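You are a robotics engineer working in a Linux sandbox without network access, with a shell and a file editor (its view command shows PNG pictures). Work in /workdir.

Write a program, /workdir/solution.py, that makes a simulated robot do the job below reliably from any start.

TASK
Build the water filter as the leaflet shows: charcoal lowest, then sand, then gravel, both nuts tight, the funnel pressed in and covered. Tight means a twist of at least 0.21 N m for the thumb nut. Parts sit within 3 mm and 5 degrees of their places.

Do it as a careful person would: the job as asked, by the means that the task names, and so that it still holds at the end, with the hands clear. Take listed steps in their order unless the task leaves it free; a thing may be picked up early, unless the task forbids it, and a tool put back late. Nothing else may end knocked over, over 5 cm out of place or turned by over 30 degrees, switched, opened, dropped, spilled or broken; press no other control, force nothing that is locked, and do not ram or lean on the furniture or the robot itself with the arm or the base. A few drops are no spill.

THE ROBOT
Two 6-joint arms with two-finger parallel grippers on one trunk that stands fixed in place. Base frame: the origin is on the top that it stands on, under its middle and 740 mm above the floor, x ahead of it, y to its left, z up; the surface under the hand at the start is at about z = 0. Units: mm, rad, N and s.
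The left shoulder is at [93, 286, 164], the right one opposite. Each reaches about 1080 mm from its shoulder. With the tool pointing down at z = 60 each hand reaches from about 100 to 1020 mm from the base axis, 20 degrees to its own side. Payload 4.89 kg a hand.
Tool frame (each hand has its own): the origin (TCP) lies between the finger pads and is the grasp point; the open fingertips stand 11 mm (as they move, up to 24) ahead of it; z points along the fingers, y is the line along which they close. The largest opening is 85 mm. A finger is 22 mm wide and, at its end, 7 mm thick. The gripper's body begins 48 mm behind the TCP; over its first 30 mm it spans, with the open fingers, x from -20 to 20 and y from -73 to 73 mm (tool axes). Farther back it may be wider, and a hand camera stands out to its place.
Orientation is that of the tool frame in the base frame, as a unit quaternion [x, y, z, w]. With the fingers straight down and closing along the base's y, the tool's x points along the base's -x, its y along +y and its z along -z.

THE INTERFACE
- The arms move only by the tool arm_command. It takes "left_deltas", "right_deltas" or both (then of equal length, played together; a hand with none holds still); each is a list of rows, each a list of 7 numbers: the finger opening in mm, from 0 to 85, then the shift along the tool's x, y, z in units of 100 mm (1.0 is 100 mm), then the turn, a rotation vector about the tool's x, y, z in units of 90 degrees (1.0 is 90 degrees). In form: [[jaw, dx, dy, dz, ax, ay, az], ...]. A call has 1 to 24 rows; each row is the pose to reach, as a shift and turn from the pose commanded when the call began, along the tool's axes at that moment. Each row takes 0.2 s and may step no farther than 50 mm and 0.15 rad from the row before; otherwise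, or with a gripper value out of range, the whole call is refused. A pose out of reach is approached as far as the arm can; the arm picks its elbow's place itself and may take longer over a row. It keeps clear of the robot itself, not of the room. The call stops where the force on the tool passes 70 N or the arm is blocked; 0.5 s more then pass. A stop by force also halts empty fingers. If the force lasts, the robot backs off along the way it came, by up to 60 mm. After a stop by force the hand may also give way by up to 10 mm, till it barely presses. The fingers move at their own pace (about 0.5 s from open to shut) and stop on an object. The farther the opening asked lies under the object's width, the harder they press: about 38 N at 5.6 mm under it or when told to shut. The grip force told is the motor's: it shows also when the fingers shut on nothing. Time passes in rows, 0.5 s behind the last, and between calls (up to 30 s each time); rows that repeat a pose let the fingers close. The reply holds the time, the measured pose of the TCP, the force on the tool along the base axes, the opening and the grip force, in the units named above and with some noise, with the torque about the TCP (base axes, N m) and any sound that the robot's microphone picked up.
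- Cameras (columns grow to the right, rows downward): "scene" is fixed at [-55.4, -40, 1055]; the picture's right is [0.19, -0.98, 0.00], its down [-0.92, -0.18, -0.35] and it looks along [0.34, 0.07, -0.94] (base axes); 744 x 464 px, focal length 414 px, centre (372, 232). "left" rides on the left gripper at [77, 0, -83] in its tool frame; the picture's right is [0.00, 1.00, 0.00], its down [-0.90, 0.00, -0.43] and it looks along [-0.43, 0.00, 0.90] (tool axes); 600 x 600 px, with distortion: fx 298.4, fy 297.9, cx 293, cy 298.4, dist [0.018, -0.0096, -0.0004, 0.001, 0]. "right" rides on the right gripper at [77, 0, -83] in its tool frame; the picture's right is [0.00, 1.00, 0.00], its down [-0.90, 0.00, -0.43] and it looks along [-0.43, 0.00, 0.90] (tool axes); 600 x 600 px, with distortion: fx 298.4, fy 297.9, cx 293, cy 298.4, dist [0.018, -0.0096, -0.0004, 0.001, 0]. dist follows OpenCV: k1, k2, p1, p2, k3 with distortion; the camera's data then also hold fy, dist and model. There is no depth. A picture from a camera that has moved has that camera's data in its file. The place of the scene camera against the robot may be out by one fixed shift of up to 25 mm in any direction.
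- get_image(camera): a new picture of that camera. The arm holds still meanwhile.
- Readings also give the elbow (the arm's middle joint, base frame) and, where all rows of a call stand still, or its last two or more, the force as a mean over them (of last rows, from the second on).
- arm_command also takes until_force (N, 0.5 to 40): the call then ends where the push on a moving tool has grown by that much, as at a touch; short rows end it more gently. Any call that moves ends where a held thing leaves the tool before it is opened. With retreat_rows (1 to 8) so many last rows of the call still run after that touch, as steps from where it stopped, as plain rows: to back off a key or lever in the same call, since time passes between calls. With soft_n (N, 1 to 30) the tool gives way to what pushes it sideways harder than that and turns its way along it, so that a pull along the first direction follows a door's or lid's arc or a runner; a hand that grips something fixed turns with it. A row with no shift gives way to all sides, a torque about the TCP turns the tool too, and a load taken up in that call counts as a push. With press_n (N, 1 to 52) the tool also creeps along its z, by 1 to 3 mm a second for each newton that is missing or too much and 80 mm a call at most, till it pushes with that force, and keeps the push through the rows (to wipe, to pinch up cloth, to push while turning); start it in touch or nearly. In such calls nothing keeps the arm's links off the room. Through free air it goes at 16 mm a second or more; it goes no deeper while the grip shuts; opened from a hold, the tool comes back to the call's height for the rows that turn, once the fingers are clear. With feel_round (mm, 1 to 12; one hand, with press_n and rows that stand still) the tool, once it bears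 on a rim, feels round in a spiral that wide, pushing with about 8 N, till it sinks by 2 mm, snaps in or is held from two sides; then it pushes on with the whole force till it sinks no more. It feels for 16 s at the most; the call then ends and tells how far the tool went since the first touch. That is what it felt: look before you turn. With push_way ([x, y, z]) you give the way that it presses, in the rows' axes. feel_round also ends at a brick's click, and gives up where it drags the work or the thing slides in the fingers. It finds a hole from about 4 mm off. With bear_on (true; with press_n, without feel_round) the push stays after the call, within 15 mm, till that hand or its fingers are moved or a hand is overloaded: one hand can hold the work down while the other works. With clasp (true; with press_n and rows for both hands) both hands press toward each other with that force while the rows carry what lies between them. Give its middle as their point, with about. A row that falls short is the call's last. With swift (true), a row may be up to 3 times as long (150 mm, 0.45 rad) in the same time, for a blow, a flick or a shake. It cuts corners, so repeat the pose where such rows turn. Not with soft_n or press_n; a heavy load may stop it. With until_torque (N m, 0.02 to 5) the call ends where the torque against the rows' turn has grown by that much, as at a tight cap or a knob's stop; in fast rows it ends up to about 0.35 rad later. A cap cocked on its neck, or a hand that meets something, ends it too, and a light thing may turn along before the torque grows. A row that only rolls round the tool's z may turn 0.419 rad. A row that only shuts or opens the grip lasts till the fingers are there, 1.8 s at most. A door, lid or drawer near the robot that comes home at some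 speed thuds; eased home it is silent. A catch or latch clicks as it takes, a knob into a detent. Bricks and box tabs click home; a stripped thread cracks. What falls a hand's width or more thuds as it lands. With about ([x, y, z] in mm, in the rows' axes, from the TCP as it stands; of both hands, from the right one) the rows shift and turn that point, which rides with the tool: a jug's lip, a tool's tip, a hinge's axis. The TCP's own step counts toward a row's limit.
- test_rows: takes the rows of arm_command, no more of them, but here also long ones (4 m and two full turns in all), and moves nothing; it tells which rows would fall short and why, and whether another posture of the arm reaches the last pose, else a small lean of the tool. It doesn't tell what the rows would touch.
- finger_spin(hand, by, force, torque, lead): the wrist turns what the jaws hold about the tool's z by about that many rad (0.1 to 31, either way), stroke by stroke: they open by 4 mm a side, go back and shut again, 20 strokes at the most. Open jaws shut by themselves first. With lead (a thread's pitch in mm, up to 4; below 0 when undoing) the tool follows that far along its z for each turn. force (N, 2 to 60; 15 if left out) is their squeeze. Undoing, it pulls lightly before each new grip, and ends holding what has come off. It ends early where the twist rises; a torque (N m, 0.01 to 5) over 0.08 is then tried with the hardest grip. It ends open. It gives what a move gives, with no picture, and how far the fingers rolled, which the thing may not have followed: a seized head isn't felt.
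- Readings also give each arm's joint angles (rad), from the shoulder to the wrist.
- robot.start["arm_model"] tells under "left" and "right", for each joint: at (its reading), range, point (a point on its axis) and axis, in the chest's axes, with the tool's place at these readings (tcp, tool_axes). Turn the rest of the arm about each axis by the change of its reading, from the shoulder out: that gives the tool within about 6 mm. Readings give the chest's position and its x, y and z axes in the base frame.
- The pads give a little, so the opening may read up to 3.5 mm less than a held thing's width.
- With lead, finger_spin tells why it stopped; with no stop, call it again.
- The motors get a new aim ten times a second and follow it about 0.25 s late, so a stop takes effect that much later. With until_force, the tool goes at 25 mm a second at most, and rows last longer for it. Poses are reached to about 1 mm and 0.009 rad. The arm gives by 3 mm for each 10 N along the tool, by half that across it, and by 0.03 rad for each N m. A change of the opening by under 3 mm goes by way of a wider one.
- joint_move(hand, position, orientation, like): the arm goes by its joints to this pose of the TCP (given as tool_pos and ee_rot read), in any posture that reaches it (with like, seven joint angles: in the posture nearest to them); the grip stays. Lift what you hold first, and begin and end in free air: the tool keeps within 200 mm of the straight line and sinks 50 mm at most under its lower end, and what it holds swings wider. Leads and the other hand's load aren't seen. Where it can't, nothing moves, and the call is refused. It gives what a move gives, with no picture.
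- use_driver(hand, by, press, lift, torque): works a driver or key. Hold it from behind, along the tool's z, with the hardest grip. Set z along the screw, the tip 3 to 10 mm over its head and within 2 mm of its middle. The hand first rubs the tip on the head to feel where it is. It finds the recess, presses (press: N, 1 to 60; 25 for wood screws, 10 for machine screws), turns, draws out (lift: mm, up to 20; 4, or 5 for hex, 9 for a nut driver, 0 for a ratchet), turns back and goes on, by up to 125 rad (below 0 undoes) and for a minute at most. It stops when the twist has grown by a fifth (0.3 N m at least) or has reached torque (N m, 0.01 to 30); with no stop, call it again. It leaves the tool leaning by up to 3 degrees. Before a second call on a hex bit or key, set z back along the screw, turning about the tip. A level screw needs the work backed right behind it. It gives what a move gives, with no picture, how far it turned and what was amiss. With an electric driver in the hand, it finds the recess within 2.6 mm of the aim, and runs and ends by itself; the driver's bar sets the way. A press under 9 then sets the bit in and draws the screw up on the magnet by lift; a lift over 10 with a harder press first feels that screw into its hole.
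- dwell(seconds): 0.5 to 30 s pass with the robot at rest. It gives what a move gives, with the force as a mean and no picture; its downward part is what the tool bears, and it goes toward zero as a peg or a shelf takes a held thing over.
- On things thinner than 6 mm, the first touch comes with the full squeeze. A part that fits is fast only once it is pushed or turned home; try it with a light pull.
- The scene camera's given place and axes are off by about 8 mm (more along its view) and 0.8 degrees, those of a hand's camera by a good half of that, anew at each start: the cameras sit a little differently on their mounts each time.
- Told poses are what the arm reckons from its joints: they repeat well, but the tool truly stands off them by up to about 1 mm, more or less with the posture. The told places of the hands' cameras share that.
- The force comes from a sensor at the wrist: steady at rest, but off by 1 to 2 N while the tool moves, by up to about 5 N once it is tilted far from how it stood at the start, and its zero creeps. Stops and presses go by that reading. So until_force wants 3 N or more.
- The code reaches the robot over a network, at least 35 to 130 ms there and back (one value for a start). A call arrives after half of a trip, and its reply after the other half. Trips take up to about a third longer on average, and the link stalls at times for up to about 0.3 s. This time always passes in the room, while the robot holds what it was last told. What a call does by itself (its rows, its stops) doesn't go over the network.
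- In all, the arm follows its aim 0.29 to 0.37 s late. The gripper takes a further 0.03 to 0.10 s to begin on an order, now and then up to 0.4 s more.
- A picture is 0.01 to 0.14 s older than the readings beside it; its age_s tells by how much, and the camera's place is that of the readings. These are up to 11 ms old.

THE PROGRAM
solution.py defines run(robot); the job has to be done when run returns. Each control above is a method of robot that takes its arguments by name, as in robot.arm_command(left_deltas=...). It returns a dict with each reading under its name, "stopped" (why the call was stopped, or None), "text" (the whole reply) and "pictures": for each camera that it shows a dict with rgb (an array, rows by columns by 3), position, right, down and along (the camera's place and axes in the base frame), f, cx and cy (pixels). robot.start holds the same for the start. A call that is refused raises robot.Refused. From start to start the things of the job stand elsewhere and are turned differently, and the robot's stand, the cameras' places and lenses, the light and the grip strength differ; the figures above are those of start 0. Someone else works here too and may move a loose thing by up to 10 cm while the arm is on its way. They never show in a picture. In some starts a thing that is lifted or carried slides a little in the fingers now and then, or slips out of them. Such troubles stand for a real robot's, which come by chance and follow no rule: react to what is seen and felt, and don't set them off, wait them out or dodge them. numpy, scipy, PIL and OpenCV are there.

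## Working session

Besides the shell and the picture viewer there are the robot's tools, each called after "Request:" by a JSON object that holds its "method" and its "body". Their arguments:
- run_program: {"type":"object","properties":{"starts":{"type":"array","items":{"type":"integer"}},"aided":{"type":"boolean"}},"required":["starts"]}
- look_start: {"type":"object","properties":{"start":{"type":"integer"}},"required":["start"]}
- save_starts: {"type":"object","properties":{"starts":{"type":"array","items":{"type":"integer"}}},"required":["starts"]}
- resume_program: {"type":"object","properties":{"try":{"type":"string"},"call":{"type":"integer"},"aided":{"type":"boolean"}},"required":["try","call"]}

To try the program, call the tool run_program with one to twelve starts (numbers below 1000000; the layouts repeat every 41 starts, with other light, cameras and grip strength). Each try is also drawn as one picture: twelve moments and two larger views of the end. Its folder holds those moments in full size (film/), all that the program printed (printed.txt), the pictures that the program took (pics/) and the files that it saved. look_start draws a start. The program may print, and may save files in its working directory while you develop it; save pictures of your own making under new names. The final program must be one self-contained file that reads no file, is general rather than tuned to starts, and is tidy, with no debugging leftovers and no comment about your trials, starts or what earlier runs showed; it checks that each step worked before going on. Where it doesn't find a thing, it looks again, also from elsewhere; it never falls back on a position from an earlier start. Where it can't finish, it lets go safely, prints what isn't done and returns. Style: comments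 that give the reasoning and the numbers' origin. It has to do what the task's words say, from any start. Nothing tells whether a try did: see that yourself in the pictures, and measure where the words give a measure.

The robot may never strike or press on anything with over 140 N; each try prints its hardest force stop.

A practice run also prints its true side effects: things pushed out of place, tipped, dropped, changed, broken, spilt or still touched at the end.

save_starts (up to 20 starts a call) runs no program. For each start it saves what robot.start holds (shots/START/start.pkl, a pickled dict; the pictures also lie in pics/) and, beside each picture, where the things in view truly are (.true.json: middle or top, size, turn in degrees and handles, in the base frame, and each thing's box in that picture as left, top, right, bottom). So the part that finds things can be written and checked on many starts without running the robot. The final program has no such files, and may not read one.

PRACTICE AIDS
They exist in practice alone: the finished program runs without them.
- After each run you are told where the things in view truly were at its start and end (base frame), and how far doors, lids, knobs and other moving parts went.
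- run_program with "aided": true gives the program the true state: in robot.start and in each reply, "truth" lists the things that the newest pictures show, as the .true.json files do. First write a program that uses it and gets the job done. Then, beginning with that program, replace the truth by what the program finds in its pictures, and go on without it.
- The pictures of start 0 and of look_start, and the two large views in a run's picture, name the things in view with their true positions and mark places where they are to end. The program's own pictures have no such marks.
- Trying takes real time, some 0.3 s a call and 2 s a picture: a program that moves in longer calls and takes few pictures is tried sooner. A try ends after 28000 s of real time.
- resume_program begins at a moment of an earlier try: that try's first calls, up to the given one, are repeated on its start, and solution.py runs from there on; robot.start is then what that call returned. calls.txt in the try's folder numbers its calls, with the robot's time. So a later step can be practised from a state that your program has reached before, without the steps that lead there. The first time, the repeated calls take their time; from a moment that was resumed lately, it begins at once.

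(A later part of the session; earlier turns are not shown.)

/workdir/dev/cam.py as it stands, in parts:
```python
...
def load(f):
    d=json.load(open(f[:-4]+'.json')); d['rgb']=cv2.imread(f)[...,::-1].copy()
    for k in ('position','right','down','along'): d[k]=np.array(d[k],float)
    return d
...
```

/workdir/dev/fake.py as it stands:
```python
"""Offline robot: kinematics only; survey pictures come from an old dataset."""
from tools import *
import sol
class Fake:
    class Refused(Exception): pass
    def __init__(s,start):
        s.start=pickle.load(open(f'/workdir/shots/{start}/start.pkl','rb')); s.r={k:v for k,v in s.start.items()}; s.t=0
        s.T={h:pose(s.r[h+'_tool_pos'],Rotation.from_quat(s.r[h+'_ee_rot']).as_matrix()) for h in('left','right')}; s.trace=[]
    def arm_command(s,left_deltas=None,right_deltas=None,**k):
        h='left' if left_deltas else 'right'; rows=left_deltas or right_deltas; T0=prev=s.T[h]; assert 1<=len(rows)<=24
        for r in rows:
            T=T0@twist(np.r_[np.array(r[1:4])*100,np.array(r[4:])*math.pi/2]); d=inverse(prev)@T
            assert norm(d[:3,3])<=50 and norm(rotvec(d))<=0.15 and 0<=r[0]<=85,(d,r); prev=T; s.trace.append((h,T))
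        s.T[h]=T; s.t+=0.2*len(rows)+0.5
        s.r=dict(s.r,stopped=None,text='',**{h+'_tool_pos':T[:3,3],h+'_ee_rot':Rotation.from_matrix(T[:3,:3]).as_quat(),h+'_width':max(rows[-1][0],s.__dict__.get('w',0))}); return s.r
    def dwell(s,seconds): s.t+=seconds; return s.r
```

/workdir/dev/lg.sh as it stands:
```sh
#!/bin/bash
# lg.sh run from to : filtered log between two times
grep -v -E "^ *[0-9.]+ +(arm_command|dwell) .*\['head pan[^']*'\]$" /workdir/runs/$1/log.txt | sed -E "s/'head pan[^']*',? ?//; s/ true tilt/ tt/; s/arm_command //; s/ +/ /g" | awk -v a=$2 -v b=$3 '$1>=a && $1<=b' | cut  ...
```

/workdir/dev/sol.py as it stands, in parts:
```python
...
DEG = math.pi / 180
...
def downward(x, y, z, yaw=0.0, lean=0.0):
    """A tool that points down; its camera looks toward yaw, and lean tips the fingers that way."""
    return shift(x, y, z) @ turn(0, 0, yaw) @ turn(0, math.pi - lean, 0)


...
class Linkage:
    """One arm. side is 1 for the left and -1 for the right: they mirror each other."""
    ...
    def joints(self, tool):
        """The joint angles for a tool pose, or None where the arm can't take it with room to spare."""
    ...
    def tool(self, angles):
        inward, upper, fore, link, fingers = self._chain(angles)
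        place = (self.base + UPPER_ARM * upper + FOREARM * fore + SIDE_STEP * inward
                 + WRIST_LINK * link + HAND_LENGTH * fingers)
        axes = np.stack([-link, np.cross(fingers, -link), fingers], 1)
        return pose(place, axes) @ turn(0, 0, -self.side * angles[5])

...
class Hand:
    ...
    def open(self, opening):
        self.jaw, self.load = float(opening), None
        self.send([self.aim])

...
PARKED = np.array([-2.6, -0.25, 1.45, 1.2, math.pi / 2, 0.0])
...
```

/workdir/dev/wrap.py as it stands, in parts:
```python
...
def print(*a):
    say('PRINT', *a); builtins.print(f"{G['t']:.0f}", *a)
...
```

```bash
cd /workdir && dev/lg.sh 013_start22 0 2000 200 | head -230
```

```text
 15.1 survey: pic 0
 88.9 calibrate cpu 14 [array([ -2.1, 0.3, -11.1]), array([ 3.7, -8.6, 2.2])]
 88.9 stand 0.76 at [272.2 -38.3 111.8] tilt 0.1 | err [0.2 0.7 0.8] tt 0 dyaw -0.3
 88.9 stock cpu 26 stand 0.76 at [272.2 -38.3 111.5] tilt 0.0 | err [0.2 0.7 0.5] tt 0 dyaw -0.3
 88.9 sand 0.70 at [ 135.8 -105. 21. ] tilt 0.0 | err [-0.2 1. -1. ] tt 0
 88.9 top plate 0.77 at [237.6 224.2 24.6] tilt 0.5 | err [ 0.6 0.2 -2.4] tt 0 dyaw 0.2
 88.9 funnel 0.71 at [ 333. -172.9 26.6] tilt 0.0 | err [0. 0.1 0.6] tt 0
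 88.9 first nut 0.68 at [ 502.8 -271.3 7.1] tilt 0.0 | err [-0.2 0.7 -0.9] tt 0
 88.9 second nut 0.68 at [ 63.1 -92.3 7.8] tilt 0.0 | err [ 0.1 0.7 -0.2] tt 0
 88.9 charcoal 0.74 at [ 151.1 -250.8 20. ] tilt 0.0 | err [-0.9 1.2 -2. ] tt 0
 88.9 gravel 0.63 at [391.1 -30.4 21.7] tilt 0.0 | err [ 0.1 -0.4 -0.3] tt 0
 88.9 spout plate 0.73 at [124.9 183.2 16.6] tilt 30.2 | err [ 0.9 0.2 -1.4] tt 29 dyaw -0.3
 88.9 first sleeve 0.61 at [292. 315.9 56.8] tilt 0.0 | err [ 1. -0.1 -2.2] tt 0
 88.9 second sleeve 0.54 at [305.2 258.9 58.4] tilt 10.1 | err [ -1.8 -10.1 -0.6] tt 0
 88.9 lid 0.75 at [ 376.3 -301.1 10.8] tilt 0.0 | err [-0.7 0.9 -3.2] tt 0
 88.9 cup 0.70 at [ 291.7 -269.6 23. ] tilt 0.0 | err [-0.3 0.4 -3. ] tt 0
 88.9 pick:cup pic 12
 88.9 grip right spin 0 lean 0 cpu 0.6
 128.1 hover cup 0.71 at [ 292.4 -269.6 24.8] tilt 0.0 | err [ 0.4 0.4 -1.2] tt 0
 136.0 shut 53.8 36.6 [ 292.2 -269.6 52.5] F [0.3 0.6 0.5]
 137.7 insert:cup pic 13
 137.7 route 305 to [272.2 -38.3 304.5] cpu 0.2
 142.6 stand 0.77 at [271.7 -37.9 111.5] tilt 0.1 | err [-0.3 1.1 0.5] tt 0 dyaw -0.4
 142.6 load cup 0.60 at [272.5 -37.4 276.5] tilt 0.4 | err [ 0.5 0.6 -1.5] tt 0 in hand [-1.2 0.4 0.1] lean 0.4
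 155.0 stand 0.60 at [272.1 -37.8 110.6] tilt 0.1 | err [ 0.1 1.2 -0.4] tt 0 dyaw -0.3
 155.0 load cup 0.63 at [271.4 -37.8 52.3] tilt 0.2 | err [ 0.4 1.2 -1.7] tt 0 in hand [-0.8 0.7 -0.1] lean 0.4
 159.5 {'until_force': 4} [271.8, -38.6, 64.3] F [-0.1, -0.1, 0.7] w 53.8 ['stopped in row 4 (right hand): TOUCH']
 163.2 inspect:cup pic 15
 164.4 stand 0.70 at [272.1 -37.8 110.5] tilt 0.1 | err [ 0.1 1.2 -0.5] tt 0 dyaw -0.5
 164.4 off [0.2 0.3 0.2] 0.2 cup 0.00 at [272.2 -37.7 38. ] tilt 0.0 | err [0.2 0.3 0. ] tt 0
 164.4 pick:spout plate pic 16
 164.4 grip left spin 135 lean 0 cpu 0.5
 187.4 hover spout plate 0.80 at [124.9 182.1 16.7] tilt 27.1 | err [ 0.9 -0.9 -1.3] tt 29 dyaw -0.6
 194.7 shut 24.0 36.7 [111.5 177.7 44.3] F [ 0. 1.9 -2.3]
 196.2 insert:spout plate pic 17
 196.2 route 293 to [272.1 -37.8 293.2] cpu 0.3
 206.6 stand 0.77 at [272.1 -40.2 111.4] tilt 0.1 | err [ 0.1 -1.2 0.4] tt 0 dyaw -0.6
 206.6 load spout plate 0.00 at [272.2 -37.6 263.1] tilt 0.2 | err [ 0.2 -0.6 1.1] tt 2 dyaw -7.6 in hand [-0. -0. -0.] lean 0.0
 210.3 stand 0.77 at [272.2 -40.1 111.4] tilt 0.1 | err [ 0.2 -1.1 0.4] tt 0 dyaw -0.5
 210.3 load spout plate 0.00 at [271.8 -40.7 233.5] tilt 0.2 | err [ 0.8 -0.7 0.5] tt 2 dyaw -7.6 in hand [-0. -0. -0.] lean 0.0
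 213.0 {'until_force': 4} [272.3, -40.2, 257.1] F [-0.3, 0.2, 0.9] w 23.7 ['stopped in row 6 (left hand): TOUCH']
 231.4 {'press_n': 8, 'feel_round': 4} [273.5, -40.3, 256.8] F [1.8, 3.2, 8.3] w 23.7 ['the left tool went since the first touch: [1.3, -0.3, -0.1]', ]
 236.0 stand 0.77 at [272.2 -40.1 111.3] tilt 0.1 | err [ 0.2 -1.1 0.3] tt 0 dyaw -0.5
 236.0 load spout plate 0.00 at [273.5 -40.4 232.8] tilt 0.3 | err [-0.5 -0.4 0.8] tt 0 dyaw -7.6 in hand [-0. -0. -0.] lean 0.0
 238.7 {'until_force': 4} [272.3, -39.7, 257.3] F [-0.6, 0.2, 0.6] w 23.7 ['stopped in row 5 (left hand): TOUCH']
 257.1 {'press_n': 8, 'feel_round': 4} [273.1, -39.4, 256.8] F [0.9, 2.3, 7.1] w 23.7 ['the left tool went since the first touch: [1.0, 0.3, -0.1]', ]
 261.6 stand 0.78 at [272.3 -40. 111.3] tilt 0.1 | err [ 0.3 -1. 0.3] tt 0 dyaw -0.5
 261.6 load spout plate 0.00 at [272.3 -39.6 232.6] tilt 0.3 | err [ 0.3 -0.6 0.6] tt 0 dyaw -8.9 in hand [-0. -0. -0.] lean 0.0
 264.3 {'until_force': 4} [272.9, -40.3, 256.9] F [-0.1, -0.4, 0.2] w 23.7 ['stopped in row 5 (left hand): TOUCH']
 282.8 {'press_n': 8, 'feel_round': 4} [273.8, -40.1, 256.7] F [-1.0, 3.2, 8.4] w 23.7 ['the left tool went since the first touch: [1.0, 0.1, -0.1]', ]
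 286.1 PRINT spout plate: it will not go into its seat
 286.1 recover:spout plate pic 21
 286.1 set_down:spout plate pic 21
 286.1 route 365 to [470. 330. 92.2] cpu 0.2
 291.9 {} [470.0, 293.2, 362.1] F [0.1, -0.3, -0.2] w 18.9 ['heard: thud']
 293.0 {} [470.2, 313.9, 360.5] F [-0.6, 0.1, 0.8] w 0.0 ['stopped in row 3 (left hand): the held thing left the tool']
 293.0 PRINT spout plate: it left the fingers
 293.0 recover:spout plate pic 21
 294.1 survey: pic 21
 372.2 stand 0.71 at [272.3 -38. 111.8] tilt 0.1 | err [0.3 1. 0.8] tt 0 dyaw -0.3
 372.2 stock cpu 15 stand 0.71 at [272.3 -38. 111.5] tilt 0.0 | err [0.3 1. 0.5] tt 0 dyaw -0.3
 372.2 sand 0.69 at [ 136. -104.8 21.1] tilt 0.0 | err [-0. 1.2 -0.9] tt 0
 372.2 top plate 0.77 at [237.9 224.2 24.3] tilt 0.2 | err [ 0.9 0.2 -2.7] tt 0 dyaw 0.1
 372.2 funnel 0.72 at [ 333.1 -172.8 26.5] tilt 0.0 | err [0.1 0.2 0.5] tt 0
 372.2 first nut 0.68 at [ 503.3 -271.2 6.2] tilt 0.0 | err [ 0.3 0.8 -1.8] tt 0
 372.2 second nut 0.68 at [ 63.2 -92.1 7.8] tilt 0.0 | err [ 0.2 0.9 -0.2] tt 0
 372.2 charcoal 0.73 at [ 151. -250.6 19.6] tilt 0.0 | err [-1. 1.4 -2.4] tt 0
 372.2 gravel 0.63 at [391.2 -30.3 21.7] tilt 0.0 | err [ 0.2 -0.3 -0.3] tt 0
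 372.2 first sleeve 0.59 at [292.3 315.8 57.8] tilt 0.0 | err [ 1.3 -0.2 -1.2] tt 0
 372.2 second sleeve 0.52 at [305.6 259. 59. ] tilt 10.1 | err [ -1.4 -10. 0. ] tt 0
 372.2 lid 0.76 at [ 376.3 -301. 10.6] tilt 0.0 | err [-0.7 1. -3.4] tt 0
 372.2 spout plate 0.84 at [469.5 318.8 10.3] tilt 1.1 | err [ 1.5 -1.2 -1.7] tt 0 dyaw -0.6
 372.2 pick:spout plate pic 33
 372.2 grip left spin -45 lean 0 cpu 0.7
 405.9 hover spout plate 0.79 at [469.1 318.7 10.8] tilt 1.3 | err [ 1.1 -1.3 -1.2] tt 0 dyaw -0.5
 413.2 shut 24.0 37.0 [469.1 319.3 41.3] F [0. 0.6 2.9]
 414.6 PRINT spout plate: it left the fingers
 414.6 recover:spout plate pic 34
 415.7 survey: pic 34
 487.6 stand 0.70 at [272.2 -38.1 112. ] tilt 0.1 | err [0.2 0.9 1. ] tt 0 dyaw -0.3
 487.6 stock cpu 16 stand 0.70 at [272.2 -38.1 111.5] tilt 0.0 | err [0.2 0.9 0.5] tt 0 dyaw -0.3
 487.6 sand 0.69 at [ 136. -104.9 21.2] tilt 0.0 | err [ 0. 1.1 -0.8] tt 0
 487.6 top plate 0.77 at [237.8 224. 24.2] tilt 0.1 | err [ 0.8 0. -2.8] tt 0 dyaw 0.1
 487.6 funnel 0.72 at [ 333.1 -172.8 26.7] tilt 0.0 | err [0.1 0.2 0.7] tt 0
 487.6 first nut 0.68 at [ 503.2 -271.2 6.3] tilt 0.0 | err [ 0.2 0.8 -1.7] tt 0
 487.6 second nut 0.67 at [ 63.4 -92.2 8.1] tilt 0.0 | err [0.4 0.8 0.1] tt 0
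 487.6 charcoal 0.73 at [ 151.2 -250.6 19.9] tilt 0.0 | err [-0.8 1.4 -2.1] tt 0
 487.6 gravel 0.63 at [391.1 -30.4 21.9] tilt 0.0 | err [ 0.1 -0.4 -0.1] tt 0
 487.6 first sleeve 0.59 at [292.8 311.1 58.1] tilt 5.0 | err [ 1.8 -4.9 -0.9] tt 0
 487.6 second sleeve 0.52 at [305.5 258.9 59.1] tilt 10.1 | err [ -1.5 -10.1 0.1] tt 0
 487.6 lid 0.76 at [ 376.2 -300.8 11.3] tilt 0.0 | err [-0.8 1.2 -2.7] tt 0
 487.6 spout plate 0.85 at [468.4 317. 10.4] tilt 1.1 | err [ 1.4 -1. -1.6] tt 0 dyaw -0.1
 487.6 pick:spout plate pic 46
 487.6 grip left spin -45 lean 0 cpu 0.8
 522.9 hover spout plate 0.79 at [467.9 317.1 10.5] tilt 1.6 | err [ 0.9 -0.9 -1.5] tt 0 dyaw 0.1
 530.3 shut 24.0 36.2 [467.1 317.8 41.1] F [0. 0.4 2.7]
 531.8 insert:spout plate pic 47
 531.8 route 349 to [272.2 -38.1 293.2] cpu 0.3
 538.1 stand 0.75 at [272.2 -40.3 111.4] tilt 0.1 | err [ 0.2 -1.3 0.4] tt 0 dyaw -0.6
 538.1 load spout plate 0.67 at [274.2 -38.7 262.5] tilt 0.5 | err [ 1.2 -0.7 -1.5] tt 1 dyaw 0.2 in hand [-0.5 -0.7 0.2] lean 0.5
 541.8 stand 0.77 at [272.2 -40.1 111.3] tilt 0.1 | err [ 0.2 -1.1 0.3] tt 0 dyaw -0.6
 541.8 load spout plate 0.68 at [272.2 -40.2 233.2] tilt 0.5 | err [ 0.2 -0.2 -1.8] tt 0 dyaw 0.3 in hand [-0.6 -0.7 0.4] lean 0.9
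 553.9 {'until_force': 4} [271.5, -40.0, 112.6] F [-0.1, 0.5, 1.0] w 24.0 ['stopped in row 8 (left hand): TOUCH']
 557.8 inspect:spout plate pic 49
 558.9 stand 0.72 at [272.2 -40.3 111.2] tilt 0.0 | err [ 0.2 -1.3 0.2] tt 0 dyaw -0.4
 558.9 off [-0.6 -0.4 -0.5] 0.3 spout plate 0.00 at [272.2 -40.3 82.8] tilt 0.0 | err [ 0.2 -0.3 -0.2] tt 0 dyaw -0.4
 558.9 pick:charcoal pic 50
 558.9 grip left spin -75 lean 0 cpu 0.4
 566.1 hover charcoal 0.74 at [ 151.7 -253. 19.5] tilt 0.0 | err [-0.3 -1. -2.5] tt 0
 573.8 shut 51.8 36.8 [ 152.3 -253.6 39.1] F [-0.4 0.3 0.9]
 575.3 insert:charcoal pic 51
 575.3 route 292 to [272.2 -40.3 291.9] cpu 0.2
 580.2 stand 0.70 at [271.8 -39.7 111.4] tilt 0.0 | err [-0.2 -0.7 0.4] tt 0 dyaw -0.4
 580.2 load charcoal 0.64 at [271.5 -40.3 271.9] tilt 0.5 | err [ 0.5 -1.3 -2.1] tt 0 in hand [ 0.4 -0.5 0.2] lean 0.3
 589.5 stand 0.67 at [272. -39.6 111.3] tilt 0.0 | err [-0. -0.6 0.3] tt 0 dyaw -0.4
 589.5 load charcoal 0.62 at [272.1 -39.6 124. ] tilt 0.2 | err [ 0.1 -1.6 -2. ] tt 0 in hand [ 0.5 -0.6 0.2] lean 0.4
 594.4 {'until_force': 4} [272.3, -40.1, 127.1] F [-0.5, 0.6, 0.2] w 51.8 ['stopped in row 5 (left hand): TOUCH']
 598.1 inspect:charcoal pic 53
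 599.3 stand 0.68 at [272. -39.5 111. ] tilt 0.0 | err [ 0. -0.5 -0. ] tt 0 dyaw -0.4
 599.3 off [ 0.2 -0. -1.6] 0.2 charcoal 0.00 at [272. -39.5 109.4] tilt 0.0 | err [ 1. -1.5 -0.6] tt 0
 599.3 pick:sand pic 54
 599.3 grip left spin -60 lean 0 cpu 0.6
 603.7 hover sand 0.75 at [ 136. -107.5 18.7] tilt 0.0 | err [ 0. -1.5 -3.3] tt 0
 611.4 shut 51.5 37.1 [ 136. -107.8 37.9] F [0.5 0.5 0. ]
 612.9 insert:sand pic 55
 612.9 route 292 to [272. -39.5 291.9] cpu 0.1
 617.1 stand 0.71 at [271.8 -39.4 111. ] tilt 0.1 | err [-0.2 -0.4 0. ] tt 0 dyaw -0.4
 617.1 load sand 0.61 at [270.8 -39.4 273.1] tilt 0.1 | err [-0.2 -1.4 -1.9] tt 0 in hand [ 0.5 -0.5 -1.1] lean 0.2
 624.4 stand 0.68 at [271.8 -39.5 111.1] tilt 0.1 | err [-0.2 -0.5 0.1] tt 0 dyaw -0.4
 624.4 load sand 0.63 at [271.8 -38.8 159.8] tilt 0.2 | err [-0.2 -1.8 -2.2] tt 0 in hand [ 0.6 -0.6 -1.3] lean 0.4
 629.1 {'until_force': 4} [272.4, -40.5, 162.1] F [-0.4, 0.5, 0.3] w 51.5 ['stopped in row 5 (left hand): TOUCH']
 633.0 inspect:sand pic 57
 634.1 stand 0.68 at [271.7 -39.7 111.1] tilt 0.1 | err [-0.3 -0.7 0.1] tt 0 dyaw -0.3
 634.1 off [ 0.3 -0.5 -1.6] 0.2 sand 0.00 at [271.7 -39.7 145.4] tilt 0.0 | err [-0.3 -0.7 -0.6] tt 0
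 634.1 pick:gravel pic 58
 634.1 grip left spin -30 lean 0 cpu 0.7
 638.8 hover gravel 0.64 at [392.3 -31.8 18.6] tilt 0.0 | err [ 1.3 -1.8 -3.4] tt 0
 646.5 shut 51.5 36.2 [392.7 -32.1 37.8] F [-0.1 1.3 0.4]
 647.9 insert:gravel pic 59
 647.9 route 292 to [271.7 -39.7 291.9] cpu 0.0
 652.1 stand 0.70 at [272. -39.6 111.4] tilt 0.0 | err [ 0. -0.6 0.4] tt 0 dyaw -0.4
 652.1 load gravel 0.58 at [271.2 -39.3 272.9] tilt 0.1 | err [ 0.2 -2.3 -2.1] tt 0 in hand [ 0.7 -0.4 -0.9] lean 0.3
 658.0 stand 0.67 at [271.9 -39.5 111.5] tilt 0.1 | err [-0.1 -0.5 0.5] tt 0 dyaw -0.4
 658.0 load gravel 0.55 at [271.6 -39.8 196.7] tilt 0.1 | err [-0.4 -1.8 -2.3] tt 0 in hand [ 1. -0.5 -1.2] lean 0.2
 662.9 {'until_force': 4} [272.9, -40.6, 198.0] F [-0.5, 0.6, 0.2] w 51.5 ['stopped in row 5 (left hand): TOUCH']
 666.6 inspect:gravel pic 61
 667.8 stand 0.70 at [272. -39.6 111.3] tilt 0.1 | err [ 0. -0.6 0.3] tt 0 dyaw -0.4
 667.8 off [ 0. -0. -1.5] 0.2 gravel 0.00 at [272. -39.6 181.4] tilt 0.0 | err [ 0. -0.6 -0.6] tt 0
 667.8 pick:first sleeve pic 62
 667.8 grip left spin -30 lean 0 cpu 0.5
 674.0 hover first sleeve 0.58 at [294.8 313.2 55.1] tilt 2.2 | err [ 3.8 -2.8 -3.9] tt 0
 681.1 shut 19.8 36.3 [293.3 314.8 106. ] F [0.3 1.1 0.6]
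 682.8 insert:first sleeve pic 63
 682.8 route 356 to [280.2 15.8 355.7] cpu 0.1
 688.0 stand 0.70 at [272. -39. 111.5] tilt 0.0 | err [-0. -0. 0.5] tt 0 dyaw -0.4
 688.0 load first sleeve 0.60 at [281.1 16.9 305.4] tilt 0.9 | err [ 1.1 -4.1 -3.6] tt 2 in hand [ 0. -0.5 -0.5] lean 0.8
 691.5 stand 0.73 at [271.9 -39. 111.5] tilt 0.0 | err [-0.1 0. 0.5] tt 0 dyaw -0.4
 691.5 load first sleeve 0.57 at [279.9 16.2 285.9] tilt 0.4 | err [ 0.9 -3.8 -3.1] tt 1 in hand [ 0.4 -0.6 -0.8] lean 1.3
 695.6 {'until_force': 4} [280.7, 16.3, 323.7] F [0.0, 0.5, 0.5] w 19.8 ['stopped in row 2 (left hand): TOUCH']
 710.2 {'press_n': 8, 'feel_round': 4} [281.1, 12.6, 243.7] F [0.0, 0.9, -1.3] w 19.8 ['the left tool went since the first touch: [0.6, -3.8, -80.0]', ]
 717.0 {'until_force': 4} [281.2, 13.2, 188.4] F [-0.4, 0.7, 0.0] w 19.8 ['stopped in row 19 (left hand): TOUCH']
 719.8 inspect:first sleeve pic 65
 720.9 stand 0.70 at [271.8 -39.4 111.1] tilt 0.1 | err [-0.2 -0.4 0.1] tt 0 dyaw -0.4
 720.9 off [-0.1 0.1 -0.9] 0.1 first sleeve 0.00 at [280. 16. 142.2] tilt 0.0 | err [-0. -1. 0.2] tt 0
 720.9 pick:second sleeve pic 66
 720.9 grip left spin -45 lean 0 cpu 0.5
 726.7 hover second sleeve 0.54 at [309.1 265.4 56. ] tilt 2.0 | err [ 2.1 -3.6 -3. ] tt 0
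 726.7 PRINT second sleeve: it has moved a little
 726.7 recover:second sleeve pic 67
 728.0 pick:second sleeve pic 67
 728.0 grip left spin -45 lean 0 cpu 0.5
 731.8 hover second sleeve 0.55 at [309. 266.3 57.2] tilt 2.0 | err [ 2. -2.7 -1.8] tt 0
 739.0 shut 18.2 36.7 [308. 267.9 108. ] F [-0.5 1. 0.6]
 740.7 insert:second sleeve pic 68
 740.7 route 360 to [263.7 -94.8 355.7] cpu 0.1
 746.6 stand 0.69 at [272. -39.7 111.4] tilt 0.0 | err [ 0. -0.7 0.4] tt 0 dyaw -0.4
 746.6 load second sleeve 0.65 at [263.2 -94.3 304.1] tilt 1.8 | err [-0.8 -1.3 -1.9] tt 2 in hand [ 0.5 -0.7 -0.4] lean 1.7
 750.2 stand 0.67 at [272. -39.6 111.4] tilt 0.0 | err [ 0. -0.6 0.4] tt 0 dyaw -0.4
 750.2 load second sleeve 0.61 at [264. -95. 285.5] tilt 0.5 | err [-1. -1. -1.5] tt 1 in hand [ 0.5 -0.8 -0.5] lean 1.8
 762.0 {'until_force': 4} [263.9, -94.7, 191.0] F [-0.8, -0.1, 0.6] w 18.2 ['stopped in row 8 (left hand): TOUCH']
 766.1 inspect:second sleeve pic 70
 767.3 stand 0.58 at [272.2 -39.3 110.9] tilt 0.0 | err [ 0.2 -0.3 -0.1] tt 0 dyaw -0.3
 767.3 off [-0.2 -0.1 0.1] 0.5 second sleeve 0.00 at [264.1 -94.8 142.2] tilt 0.0 | err [ 0.1 -0.8 0.2] tt 0
 767.3 pick:top plate pic 71
 767.3 grip left spin -75 lean 0 cpu 0.7
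 776.9 hover top plate 0.71 at [238.6 223.5 24.8] tilt 0.2 | err [ 1.6 -0.5 -2.2] tt 0 dyaw 0.3
 784.8 shut 32.0 37.2 [239.3 223.2 48.9] F [-0.6 1.1 0.1]
 786.5 insert:top plate pic 72
 786.5 route 288 to [272.2 -39.3 284.3] cpu 0.1
 791.5 stand 0.62 at [271.8 -39.7 111.4] tilt 0.0 | err [-0.2 -0.7 0.4] tt 0 dyaw -0.2
 791.5 load top plate 0.68 at [272.6 -41.3 253.5] tilt 0.6 | err [ 0.6 -1.3 -1.5] tt 0 dyaw -0.3 in hand [ 0.4 -0.8 5. ] lean 0.2
 795.0 stand 0.63 at [272. -39.9 111.5] tilt 0.0 | err [ 0. -0.9 0.5] tt 0 dyaw -0.2
 795.0 load top plate 0.72 at [271.7 -38.9 240.1] tilt 0.6 | err [ 0.7 -0.9 -1.9] tt 0 dyaw -0.2 in hand [ 0.5 -0.8 5. ] lean 0.3
 801.8 {'until_force': 4} [272.8, -39.3, 233.4] F [-0.2, 1.1, -0.3] w 32.0 ['stopped in row 8 (left hand): TOUCH']
 806.1 inspect:top plate pic 74
 807.3 stand 0.67 at [271.9 -39.8 111.1] tilt 0.0 | err [-0.1 -0.8 0.1] tt 0 dyaw -0.5
 807.3 off [-0.3 -0.3 -0.8] 0.2 top plate 0.00 at [271.9 -39.8 205.7] tilt 0.0 | err [-0.1 -0.8 -0.3] tt 0 dyaw -0.5
 807.3 pick:first nut pic 75
 807.3 grip right spin 105 lean 0 cpu 0.5
 836.8 hover first nut 0.65 at [ 503.3 -271.2 7.9] tilt 0.0 | err [ 0.3 0.8 -0.1] tt 0
 844.5 shut 30.1 36.3 [ 503.6 -270.5 28.3] F [-0.1 0.2 1.4]
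 846.0 insert:first nut pic 76
 846.0 route 334 to [280.1 15.6 279.5] cpu 0.1
 852.2 stand 0.72 at [271.9 -37.6 110.8] tilt 0.1 | err [-0.1 1.4 -0.2] tt 0 dyaw -0.3
 852.2 load first nut 0.66 at [279.2 15.5 258.4] tilt 0.5 | err [ 0.2 1.5 -1.6] tt 1 in hand [-0. 0.4 0.9] lean 0.6
 855.9 stand 0.72 at [271.9 -37.7 110.7] tilt 0.1 | err [-0.1 1.3 -0.3] tt 0 dyaw -0.2
 855.9 load first nut 0.65 at [280.8 18.6 237.4] tilt 0.2 | err [ 0.8 1.6 -1.6] tt 1 in hand [-0.4 0.6 1.3] lean 0.6
 861.1 {'until_force': 4} [280.5, 17.4, 240.2] F [0.8, 1.7, 0.7] w 30.1 ['stopped in row 7 (right hand): TOUCH']
 862.3 tighten:first nut pic 78
 928.4 finger_spin {'hand': 'right', 'by': 31, 'force': 15, 'torque': 0.3, 'lead': 1.25} [279.4, 17.1, 235.9] F [-0.2, -0.1, 0.0] w 44.5 ['fingers rolled: 18.5', 'strokes: 7']
 989.9 finger_spin {'hand': 'right', 'by': 31, 'force': 15, 'torque': 0.3, 'lead': 1.25} [279.2, 16.9, 232.7] F [-0.3, 0.7, 1.3] w 44.5 ['fingers rolled: 15.708', 'strokes: 6']
1024.0 finger_spin {'hand': 'right', 'by': 31, 'force': 15, 'torque': 0.3, 'lead': 1.25} [279.3, 17.2, 232.2] F [-0.9, 0.2, 1.1] w 44.5 ['fingers rolled: 3.997', 'strokes: 4', 'stopped: the twist at t
1026.5 inspect:first nut pic 78
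1027.7 stand 0.69 at [271.5 -37.1 110.6] tilt 0.1 | err [-0.5 0.9 -0.4] tt 0 dyaw -0.1
1027.7 off [ 0.2 1. -1.3] 0.5 first nut 0.00 at [279.3 18.4 212. ] tilt 0.0 | err [-0.7 1.4 0. ] tt 0
1027.7 pick:second nut pic 79
1027.7 grip right spin 75 lean 0 cpu 0.5
1032.8 hover second nut 0.66 at [ 63.3 -91.2 4.1] tilt 0.0 | err [ 0.3 1.8 -3.9] tt 0
1040.1 shut 29.4 36.7 [ 63.6 -91.2 24.8] F [-0.3 0.4 1. ]
1041.6 insert:second nut pic 80
1041.6 route 280 to [263.6 -92.5 279.5] cpu 0.2
1046.2 stand 0.76 at [271.6 -37.2 111.3] tilt 0.1 | err [-0.4 0.8 0.3] tt 0 dyaw -0.2
1046.2 load second nut 0.58 at [263.6 -91.4 259.3] tilt 0.6 | err [ 1.6 1.6 -2.7] tt 1 in hand [-0.1 0.6 -0.9] lean 0.5
1049.7 stand 0.74 at [271.7 -37.3 111.2] tilt 0.1 | err [-0.3 0.7 0.2] tt 0 dyaw -0.2
1049.7 load second nut 0.60 at [263.2 -92.7 239.1] tilt 0.5 | err [ 1.2 1.3 -1.9] tt 0 in hand [ 0.4 0.6 -1.5] lean 0.7
1055.5 {'until_force': 4} [265.1, -92.6, 241.7] F [0.6, 0.6, 0.0] w 29.4 ['stopped in row 6 (right hand): TOUCH']
1056.7 tighten:second nut pic 82
1120.3 finger_spin {'hand': 'right', 'by': 31, 'force': 15, 'torque': 0.3, 'lead': 1.25} [263.6, -94.1, 237.6] F [-0.5, 0.4, 0.6] w 44.5 ['fingers rolled: 18.326', 'strokes: 7']
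1180.9 finger_spin {'hand': 'right', 'by': 31, 'force': 15, 'torque': 0.3, 'lead': 1.25} [262.7, -94.5, 234.1] F [-0.6, 0.5, 1.2] w 44.5 ['fingers rolled: 15.708', 'strokes: 6']
1224.6 finger_spin {'hand': 'right', 'by': 31, 'force': 15, 'torque': 0.3, 'lead': 1.25} [262.7, -94.5, 232.8] F [-1.0, 0.8, 0.5] w 44.5 ['fingers rolled: 6.318', 'strokes: 5', 'stopped: the twist at 
```

View /workdir/start0/pics/000_scene.png

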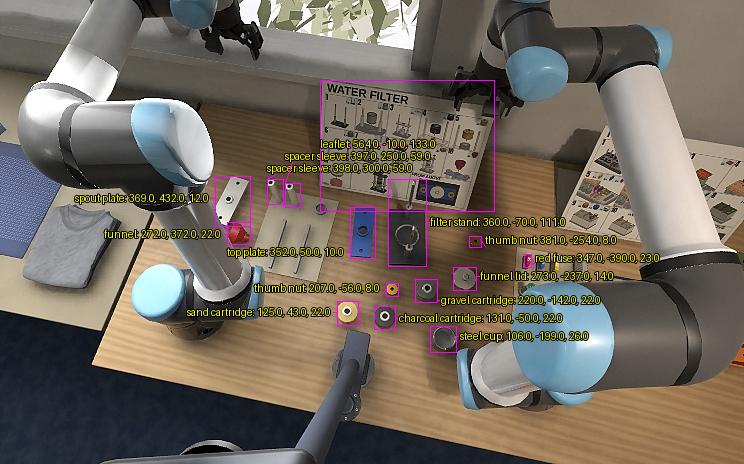

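```bash
cd /workdir && dev/lg.sh 013_start22 1224 2000 330 | head -40; grep -h -o -E "'(stopped|heard)[^']*'" runs/013*/log.txt | sed -E 's/[0-9.]+/N/g' | sort | uniq -c | sort -rn | head -30; ls runs/013_start22 | head; tail -5 runs/013_start22/calls.txt | cut -c1-200
```

```text
1224.6 finger_spin {'hand': 'right', 'by': 31, 'force': 15, 'torque': 0.3, 'lead': 1.25} [262.7, -94.5, 232.8] F [-1.0, 0.8, 0.5] w 44.5 ['fingers rolled: 6.318', 'strokes: 5', 'stopped: the twist at the wrist rose to the torque asked for']
1227.3 inspect:second nut pic 82
1228.5 stand 0.74 at [271.3 -37.8 111.3] tilt 0.1 | err [0.3 1.2 0.3] tt 0 dyaw -0.5
1228.5 off [ 0.6 0.9 -1.6] 0.6 second nut 0.00 at [263. -93.2 212. ] tilt 0.0 | err [0. 1.8 0. ] tt 0
1228.5 pick:funnel pic 83
1228.5 grip right spin 15 lean 0 cpu 0.8
1233.9 hover funnel 0.78 at [ 333.3 -172.7 25.4] tilt 0.0 | err [ 0.3 0.3 -0.6] tt 0
1241.6 shut 57.9 36.8 [ 334.1 -172.6 52.2] F [-1.3 0.5 4.5]
1243.2 insert:funnel pic 84
1243.2 route 304 to [271.3 -37.8 303.7] cpu 0.1
1247.5 stand 0.74 at [270.9 -38.1 111.3] tilt 0.1 | err [-0.1 0.9 0.3] tt 0 dyaw -0.5
1247.5 load funnel 0.68 at [270.6 -36.9 276.2] tilt 0.1 | err [-0.4 1.1 -0.8] tt 0 in hand [0.4 0.6 0.1] lean 0.0
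1251.4 stand 0.72 at [271.1 -38.1 111.2] tilt 0.1 | err [0.1 0.9 0.2] tt 0 dyaw -0.5
1251.4 load funnel 0.77 at [271. -38. 248.7] tilt 0.2 | err [-0. 1. -0.3] tt 0 in hand [ 0.6 0.6 -0.1] lean 0.1
1256.5 {'until_force': 4} [271.4, -38.3, 257.8] F [-4.0, -0.8, 0.4] w 57.9 ['heard: snap', 'stopped in row 7 (right hand): TOUCH']
1264.9 inspect:funnel pic 86
1266.0 stand 0.73 at [270.9 -38.1 111.2] tilt 0.1 | err [-0.1 0.9 0.2] tt 0 dyaw -0.5
1266.0 off [ 0.1 0.2 -0.3] 0.3 funnel 0.00 at [270.9 -38.1 231.8] tilt 0.0 | err [-0.1 0.9 -0.2] tt 0
1266.0 pick:lid pic 87
1266.0 grip right spin 0 lean 0 cpu 0.5
1272.0 hover lid 0.74 at [ 376.9 -300.8 10.6] tilt 0.0 | err [-0.1 1.2 -3.4] tt 0
1279.2 shut 16.0 36.7 [ 377.3 -301.4 35.2] F [-1. 0.6 1.5]
1280.6 insert:lid pic 88
1280.6 route 324 to [270.9 -38.1 324.1] cpu 0.3
1285.8 stand 0.77 at [271. -38. 111.2] tilt 0.0 | err [0. 1. 0.2] tt 0 dyaw -0.4
1285.8 load lid 0.55 at [270.7 -38.1 299.1] tilt 0.7 | err [ 0.7 0.9 -2.9] tt 0 in hand [-0.4 0.3 -0. ] lean 0.8
1289.4 stand 0.73 at [270.9 -38.3 111.1] tilt 0.1 | err [-0.1 0.7 0.1] tt 0 dyaw -0.4
1289.4 load lid 0.52 at [272. -38. 278.7] tilt 0.6 | err [ 1. 1. -3.3] tt 1 in hand [-0.3 0.2 -0. ] lean 1.3
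1294.7 {'until_force': 4} [270.2, -37.6, 286.2] F [-0.6, 0.2, 2.2] w 16.0 ['stopped in row 6 (right hand): TOUCH']
1299.0 inspect:lid pic 90
1300.2 stand 0.74 at [271. -38.2 111.2] tilt 0.1 | err [0. 0.8 0.2] tt 0 dyaw -0.5
1300.2 off [ 0.2 0.9 -2. ] 0.2 lid 0.00 at [271. -38.2 263.3] tilt 0.0 | err [ 1. -0.2 -0.7] tt 0
1310.2 end
     30 'stopped in row N (left hand): TOUCH'
      8 'stopped in row N (right hand): TOUCH'
      2 'stopped: the twist at the wrist rose to the torque asked for'
      1 'stopped in row N (left hand): the held thing left the tool'
      1 'stopped in row N (left hand): it sank and bears again, or is held from two sides'
      1 'heard: thud'
      1 'heard: snap'
calls.txt
film
film.png
log.pkl
log.txt
pics
printed.txt
solution.py
497 1299.0 s arm_command
498 1300.2 s dwell
499 1300.2 s get_image
500 1307.0 s arm_command
501 1310.2 s arm_command
```

```bash
cd /workdir && grep -h -E "press_n" runs/013*/log.txt | cut -c1-330 | head -20; cat dev/t9.py
```

```text
 222.5     arm_command {'press_n': 8, 'feel_round': 4} [358.6, -69.8, 177.0] F [4.7, 0.3, 0.2] w 24.1 []
 245.6     arm_command {'press_n': 8, 'feel_round': 4} [358.5, -70.3, 177.4] F [4.0, 0.3, 0.1] w 24.1 []
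 268.4     arm_command {'press_n': 8, 'feel_round': 4} [358.6, -71.0, 176.8] F [4.1, 0.2, -0.5] w 24.1 []
 588.6     arm_command {'press_n': 8, 'feel_round': 4} [415.9, -61.6, 198.9] F [0.1, 0.2, -0.3] w 19.9 ['the left tool went since the first touch: [2.6, -0.3, -74.3]']
 652.5     arm_command {'press_n': 8, 'feel_round': 4} [321.9, -100.3, 197.2] F [-0.3, -1.7, -0.9] w 18.5 ['the left tool went since the first touch: [-2.5, -3.4, -6.0]', 'stopped in row 8 (left hand): it sank and bears again, or is held from two sides']
 241.2     arm_command {'press_n': 8, 'feel_round': 4} [324.1, 16.5, 173.2] F [0.1, 0.1, -1.5] w 24.0 ['the left tool went since the first touch: [2.0, -0.2, -79.0]']
 415.2     arm_command {'press_n': 8, 'feel_round': 4} [323.7, 74.5, 191.9] F [3.1, 2.9, 4.7] w 20.0 ['the left tool went since the first touch: [0.8, 0.7, -1.2]']
 231.4     arm_command {'press_n': 8, 'feel_round': 4} [273.5, -40.3, 256.8] F [1.8, 3.2, 8.3] w 23.7 ['the left tool went since the first touch: [1.3, -0.3, -0.1]', 'head pan, tilt: [0.389, 1.127]']
 257.1     arm_command {'press_n': 8, 'feel_round': 4} [273.1, -39.4, 256.8] F [0.9, 2.3, 7.1] w 23.7 ['the left tool went since the first touch: [1.0, 0.3, -0.1]', 'head pan, tilt: [0.389, 1.127]']
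 282.8     arm_command {'press_n': 8, 'feel_round': 4} [273.8, -40.1, 256.7] F [-1.0, 3.2, 8.4] w 23.7 ['the left tool went since the first touch: [1.0, 0.1, -0.1]', 'head pan, tilt: [0.389, 1.127]']
 710.2     arm_command {'press_n': 8, 'feel_round': 4} [281.1, 12.6, 243.7] F [0.0, 0.9, -1.3] w 19.8 ['the left tool went since the first touch: [0.6, -3.8, -80.0]', 'head pan, tilt: [0.389, 1.127]']
1259.9     arm_command {'press_n': 25} [271.5, -38.3, 257.8] F [-7.3, -4.8, 24.9] w 57.9 ['head pan, tilt: [0.389, 1.127]']
"""t9.py run [first_pic ...]: offline surveys on logged pictures; prints the candidates for lost parts"""
from tools import *
import sol
np.set_printoptions(precision=1,suppress=True,linewidth=200)
run=sys.argv[1]
def report(tb,T,only=None):
    out=[]
    for p,f in tb.loose.items():
        if only and p.name not in only: continue
        t=nearest(T,p.name,f.middle); e=f.middle-t['centre'] if t else np.ones(3)*999
        bad=norm(e)>3.5 or abs(f.tilt/DEG-t['tilt'])>4
        out.append(f"{p.name.replace('first ','').replace('second ','')} {f.score:.2f}"+(f" !{f.middle} err{e} tilt {f.tilt/DEG:.0f}/{t and t['tilt']}" if bad else f" z{e[2]:+.1f}"))
    print(run,'; '.join(out))
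if run.startswith('010'):
    L,V,T=load_set(f'/workdir/runs/{run}'); S=[v for v in V if v.tag=='survey']; firsts=[]
else:
    log,V=load_run(run); S=[V[i] for i in range(12)]; T=[t for v in S for t in v.e['truth']]
    for v in S: v.lens.mount=v.lens.told
    firsts=[i for i in range(12,len(log)) if log[i]['tag'].startswith('survey') and not log[i-1]['tag'].startswith('survey')]
t0=time.time(); tb=Table(); tb.take_stock(S); FIRST=dict(tb.loose); report(tb,T); print('   n',len(tb.loose),'cpu',round(time.time()-t0))
_search=sol.search
def search(*a,**k):
    r=_search(*a,**k); print('      cands',[(round(float(t.score),2),t.middle.round().tolist(),round(t.tilt/DEG)) for t in r[:3]]); return r
sol.search=search
for i in firsts:
    S=[V[k] for k in range(i,i+12)]; e=S[0].e; T=[t for v in S for t in v.e['truth']]
    tb.seated=[NAMED[n] for n in e['seated']]; tb.stand=Thing(STAND,e['stand']); old=tb.loose
    tb.loose={NAMED[n]:Thing(NAMED[n].shape,P) for n,P in e['loose'].items()}
    miss=[p.name for p in PARTS if p not in tb.seated and p not in tb.loose]
    tb.taken_from={NAMED[n]:FIRST[NAMED[n]].pose for n in miss}
    t0=time.time(); tb.take_stock(S); print('  resurvey',i,miss,'cpu',round(time.time()-t0),'n',len(tb.loose)+len(tb.seated)); report(tb,T,miss)
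```

```bash
cd /workdir/dev && python3 - <<'E'
from fake import *
np.set_printoptions(precision=2,suppress=True,linewidth=200)
f=Fake(0); m=f.start['arm_model']['left']; print(np.array(m['range']).T)
lk=Linkage(m,f.start['chest position'],1); print(lk.tool(PARKED))
for x,y,yaw in ((250,480,60),(250,480,150),(480,400,20),(300,120,180),(480,60,0),(300,120,-120),(300,560,100),(330,20,170),(330,60,-170),(420,520,60),(330,520,140)):
    print(x,y,yaw,lk.joints(downward(x,y,330,yaw*DEG,-0.25)), lk.joints(downward(x,y,330,yaw*DEG,0.1)) is not None)
import glob
for p in sorted(glob.glob('/workdir/shots/*/start.pkl'))[:40:5]:
    d=pickle.load(open(p,'rb')); print(p.split('/')[-2],d['left_tool_pos'],d['right_tool_pos'],d['left_ee_rot'],d['right_ee_rot'])
E
```

```text
[[-2.97 -1.66  0.    0.03 -1.15 -2.97 -3.05]
 [ 2.97  1.95  0.    2.86  4.76  2.97  3.05]]
[[   0.86   -0.52    0.   -179.48]
 [  -0.52   -0.86   -0.    720.51]
 [   0.     -0.     -1.    475.83]
 [   0.      0.      0.      1.  ]]
250 480 60 [-1.04 -0.69  2.01  1.07  1.57  0.  ] True
250 480 150 [-1.53 -0.98  2.09  0.99  1.35  1.08] True
480 400 20 [-0.29 -0.08  1.64  1.32  1.56  0.06] True
300 120 180 [ 0.64 -0.4   2.    1.8   1.72 -2.52] True
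480 60 0 [0.42 0.23 1.32 1.32 1.47 0.41] True
300 120 -120 [ 0.7  -0.25  1.84  1.54  1.82 -1.39] True
300 560 100 [-1.17 -0.53  1.96  1.22  1.44  0.56] True
330 20 170 [ 0.77 -0.15  1.83  1.88  1.71 -2.56] True
330 60 -170 [ 0.73 -0.2   1.85  1.81  1.77 -2.25] True
420 520 60 [-0.7  -0.22  1.77  1.31  1.49  0.34] True
330 520 140 [-1.09 -0.66  2.05  1.34  1.33  1.35] True
0 [670.9, 432.6, 254.4] [535.4, -168.0, 354.2] [0.0, 1.0, 0.0, 0.0] [0.0, 1.0, 0.0, 0.0]
13 [651.4, 359.2, 290.7] [594.8, -212.8, 319.7] [0.0, 1.0, 0.0, 0.0] [0.0, 1.0, 0.0, 0.0]
18 [517.9, 216.1, 326.1] [513.6, -225.8, 351.6] [-0.001, 1.0, -0.001, 0.0] [-0.001, 1.0, -0.002, 0.0]
22 [553.5, 92.7, 260.5] [597.2, -535.1, 262.7] [0.0, 1.0, 0.0, 0.001] [0.0, 1.0, 0.0, 0.0]
27 [622.0, 452.9, 343.9] [553.4, -92.6, 259.5] [0.0, 1.0, 0.0, 0.0] [0.0, 1.0, 0.0, 0.001]
31 [516.2, 220.0, 331.9] [626.4, -302.7, 335.7] [0.0, 1.0, 0.001, 0.0] [0.001, 1.0, 0.0, 0.0]
36 [516.4, 601.8, 340.6] [559.2, -41.5, 264.3] [0.0, 1.0, 0.0, 0.0] [-0.001, 1.0, 0.0, 0.0]
5 [618.5, 355.1, 264.1] [539.5, -153.6, 327.5] [0.0, 1.0, 0.0, 0.0] [0.0, 1.0, 0.0, 0.0]
```

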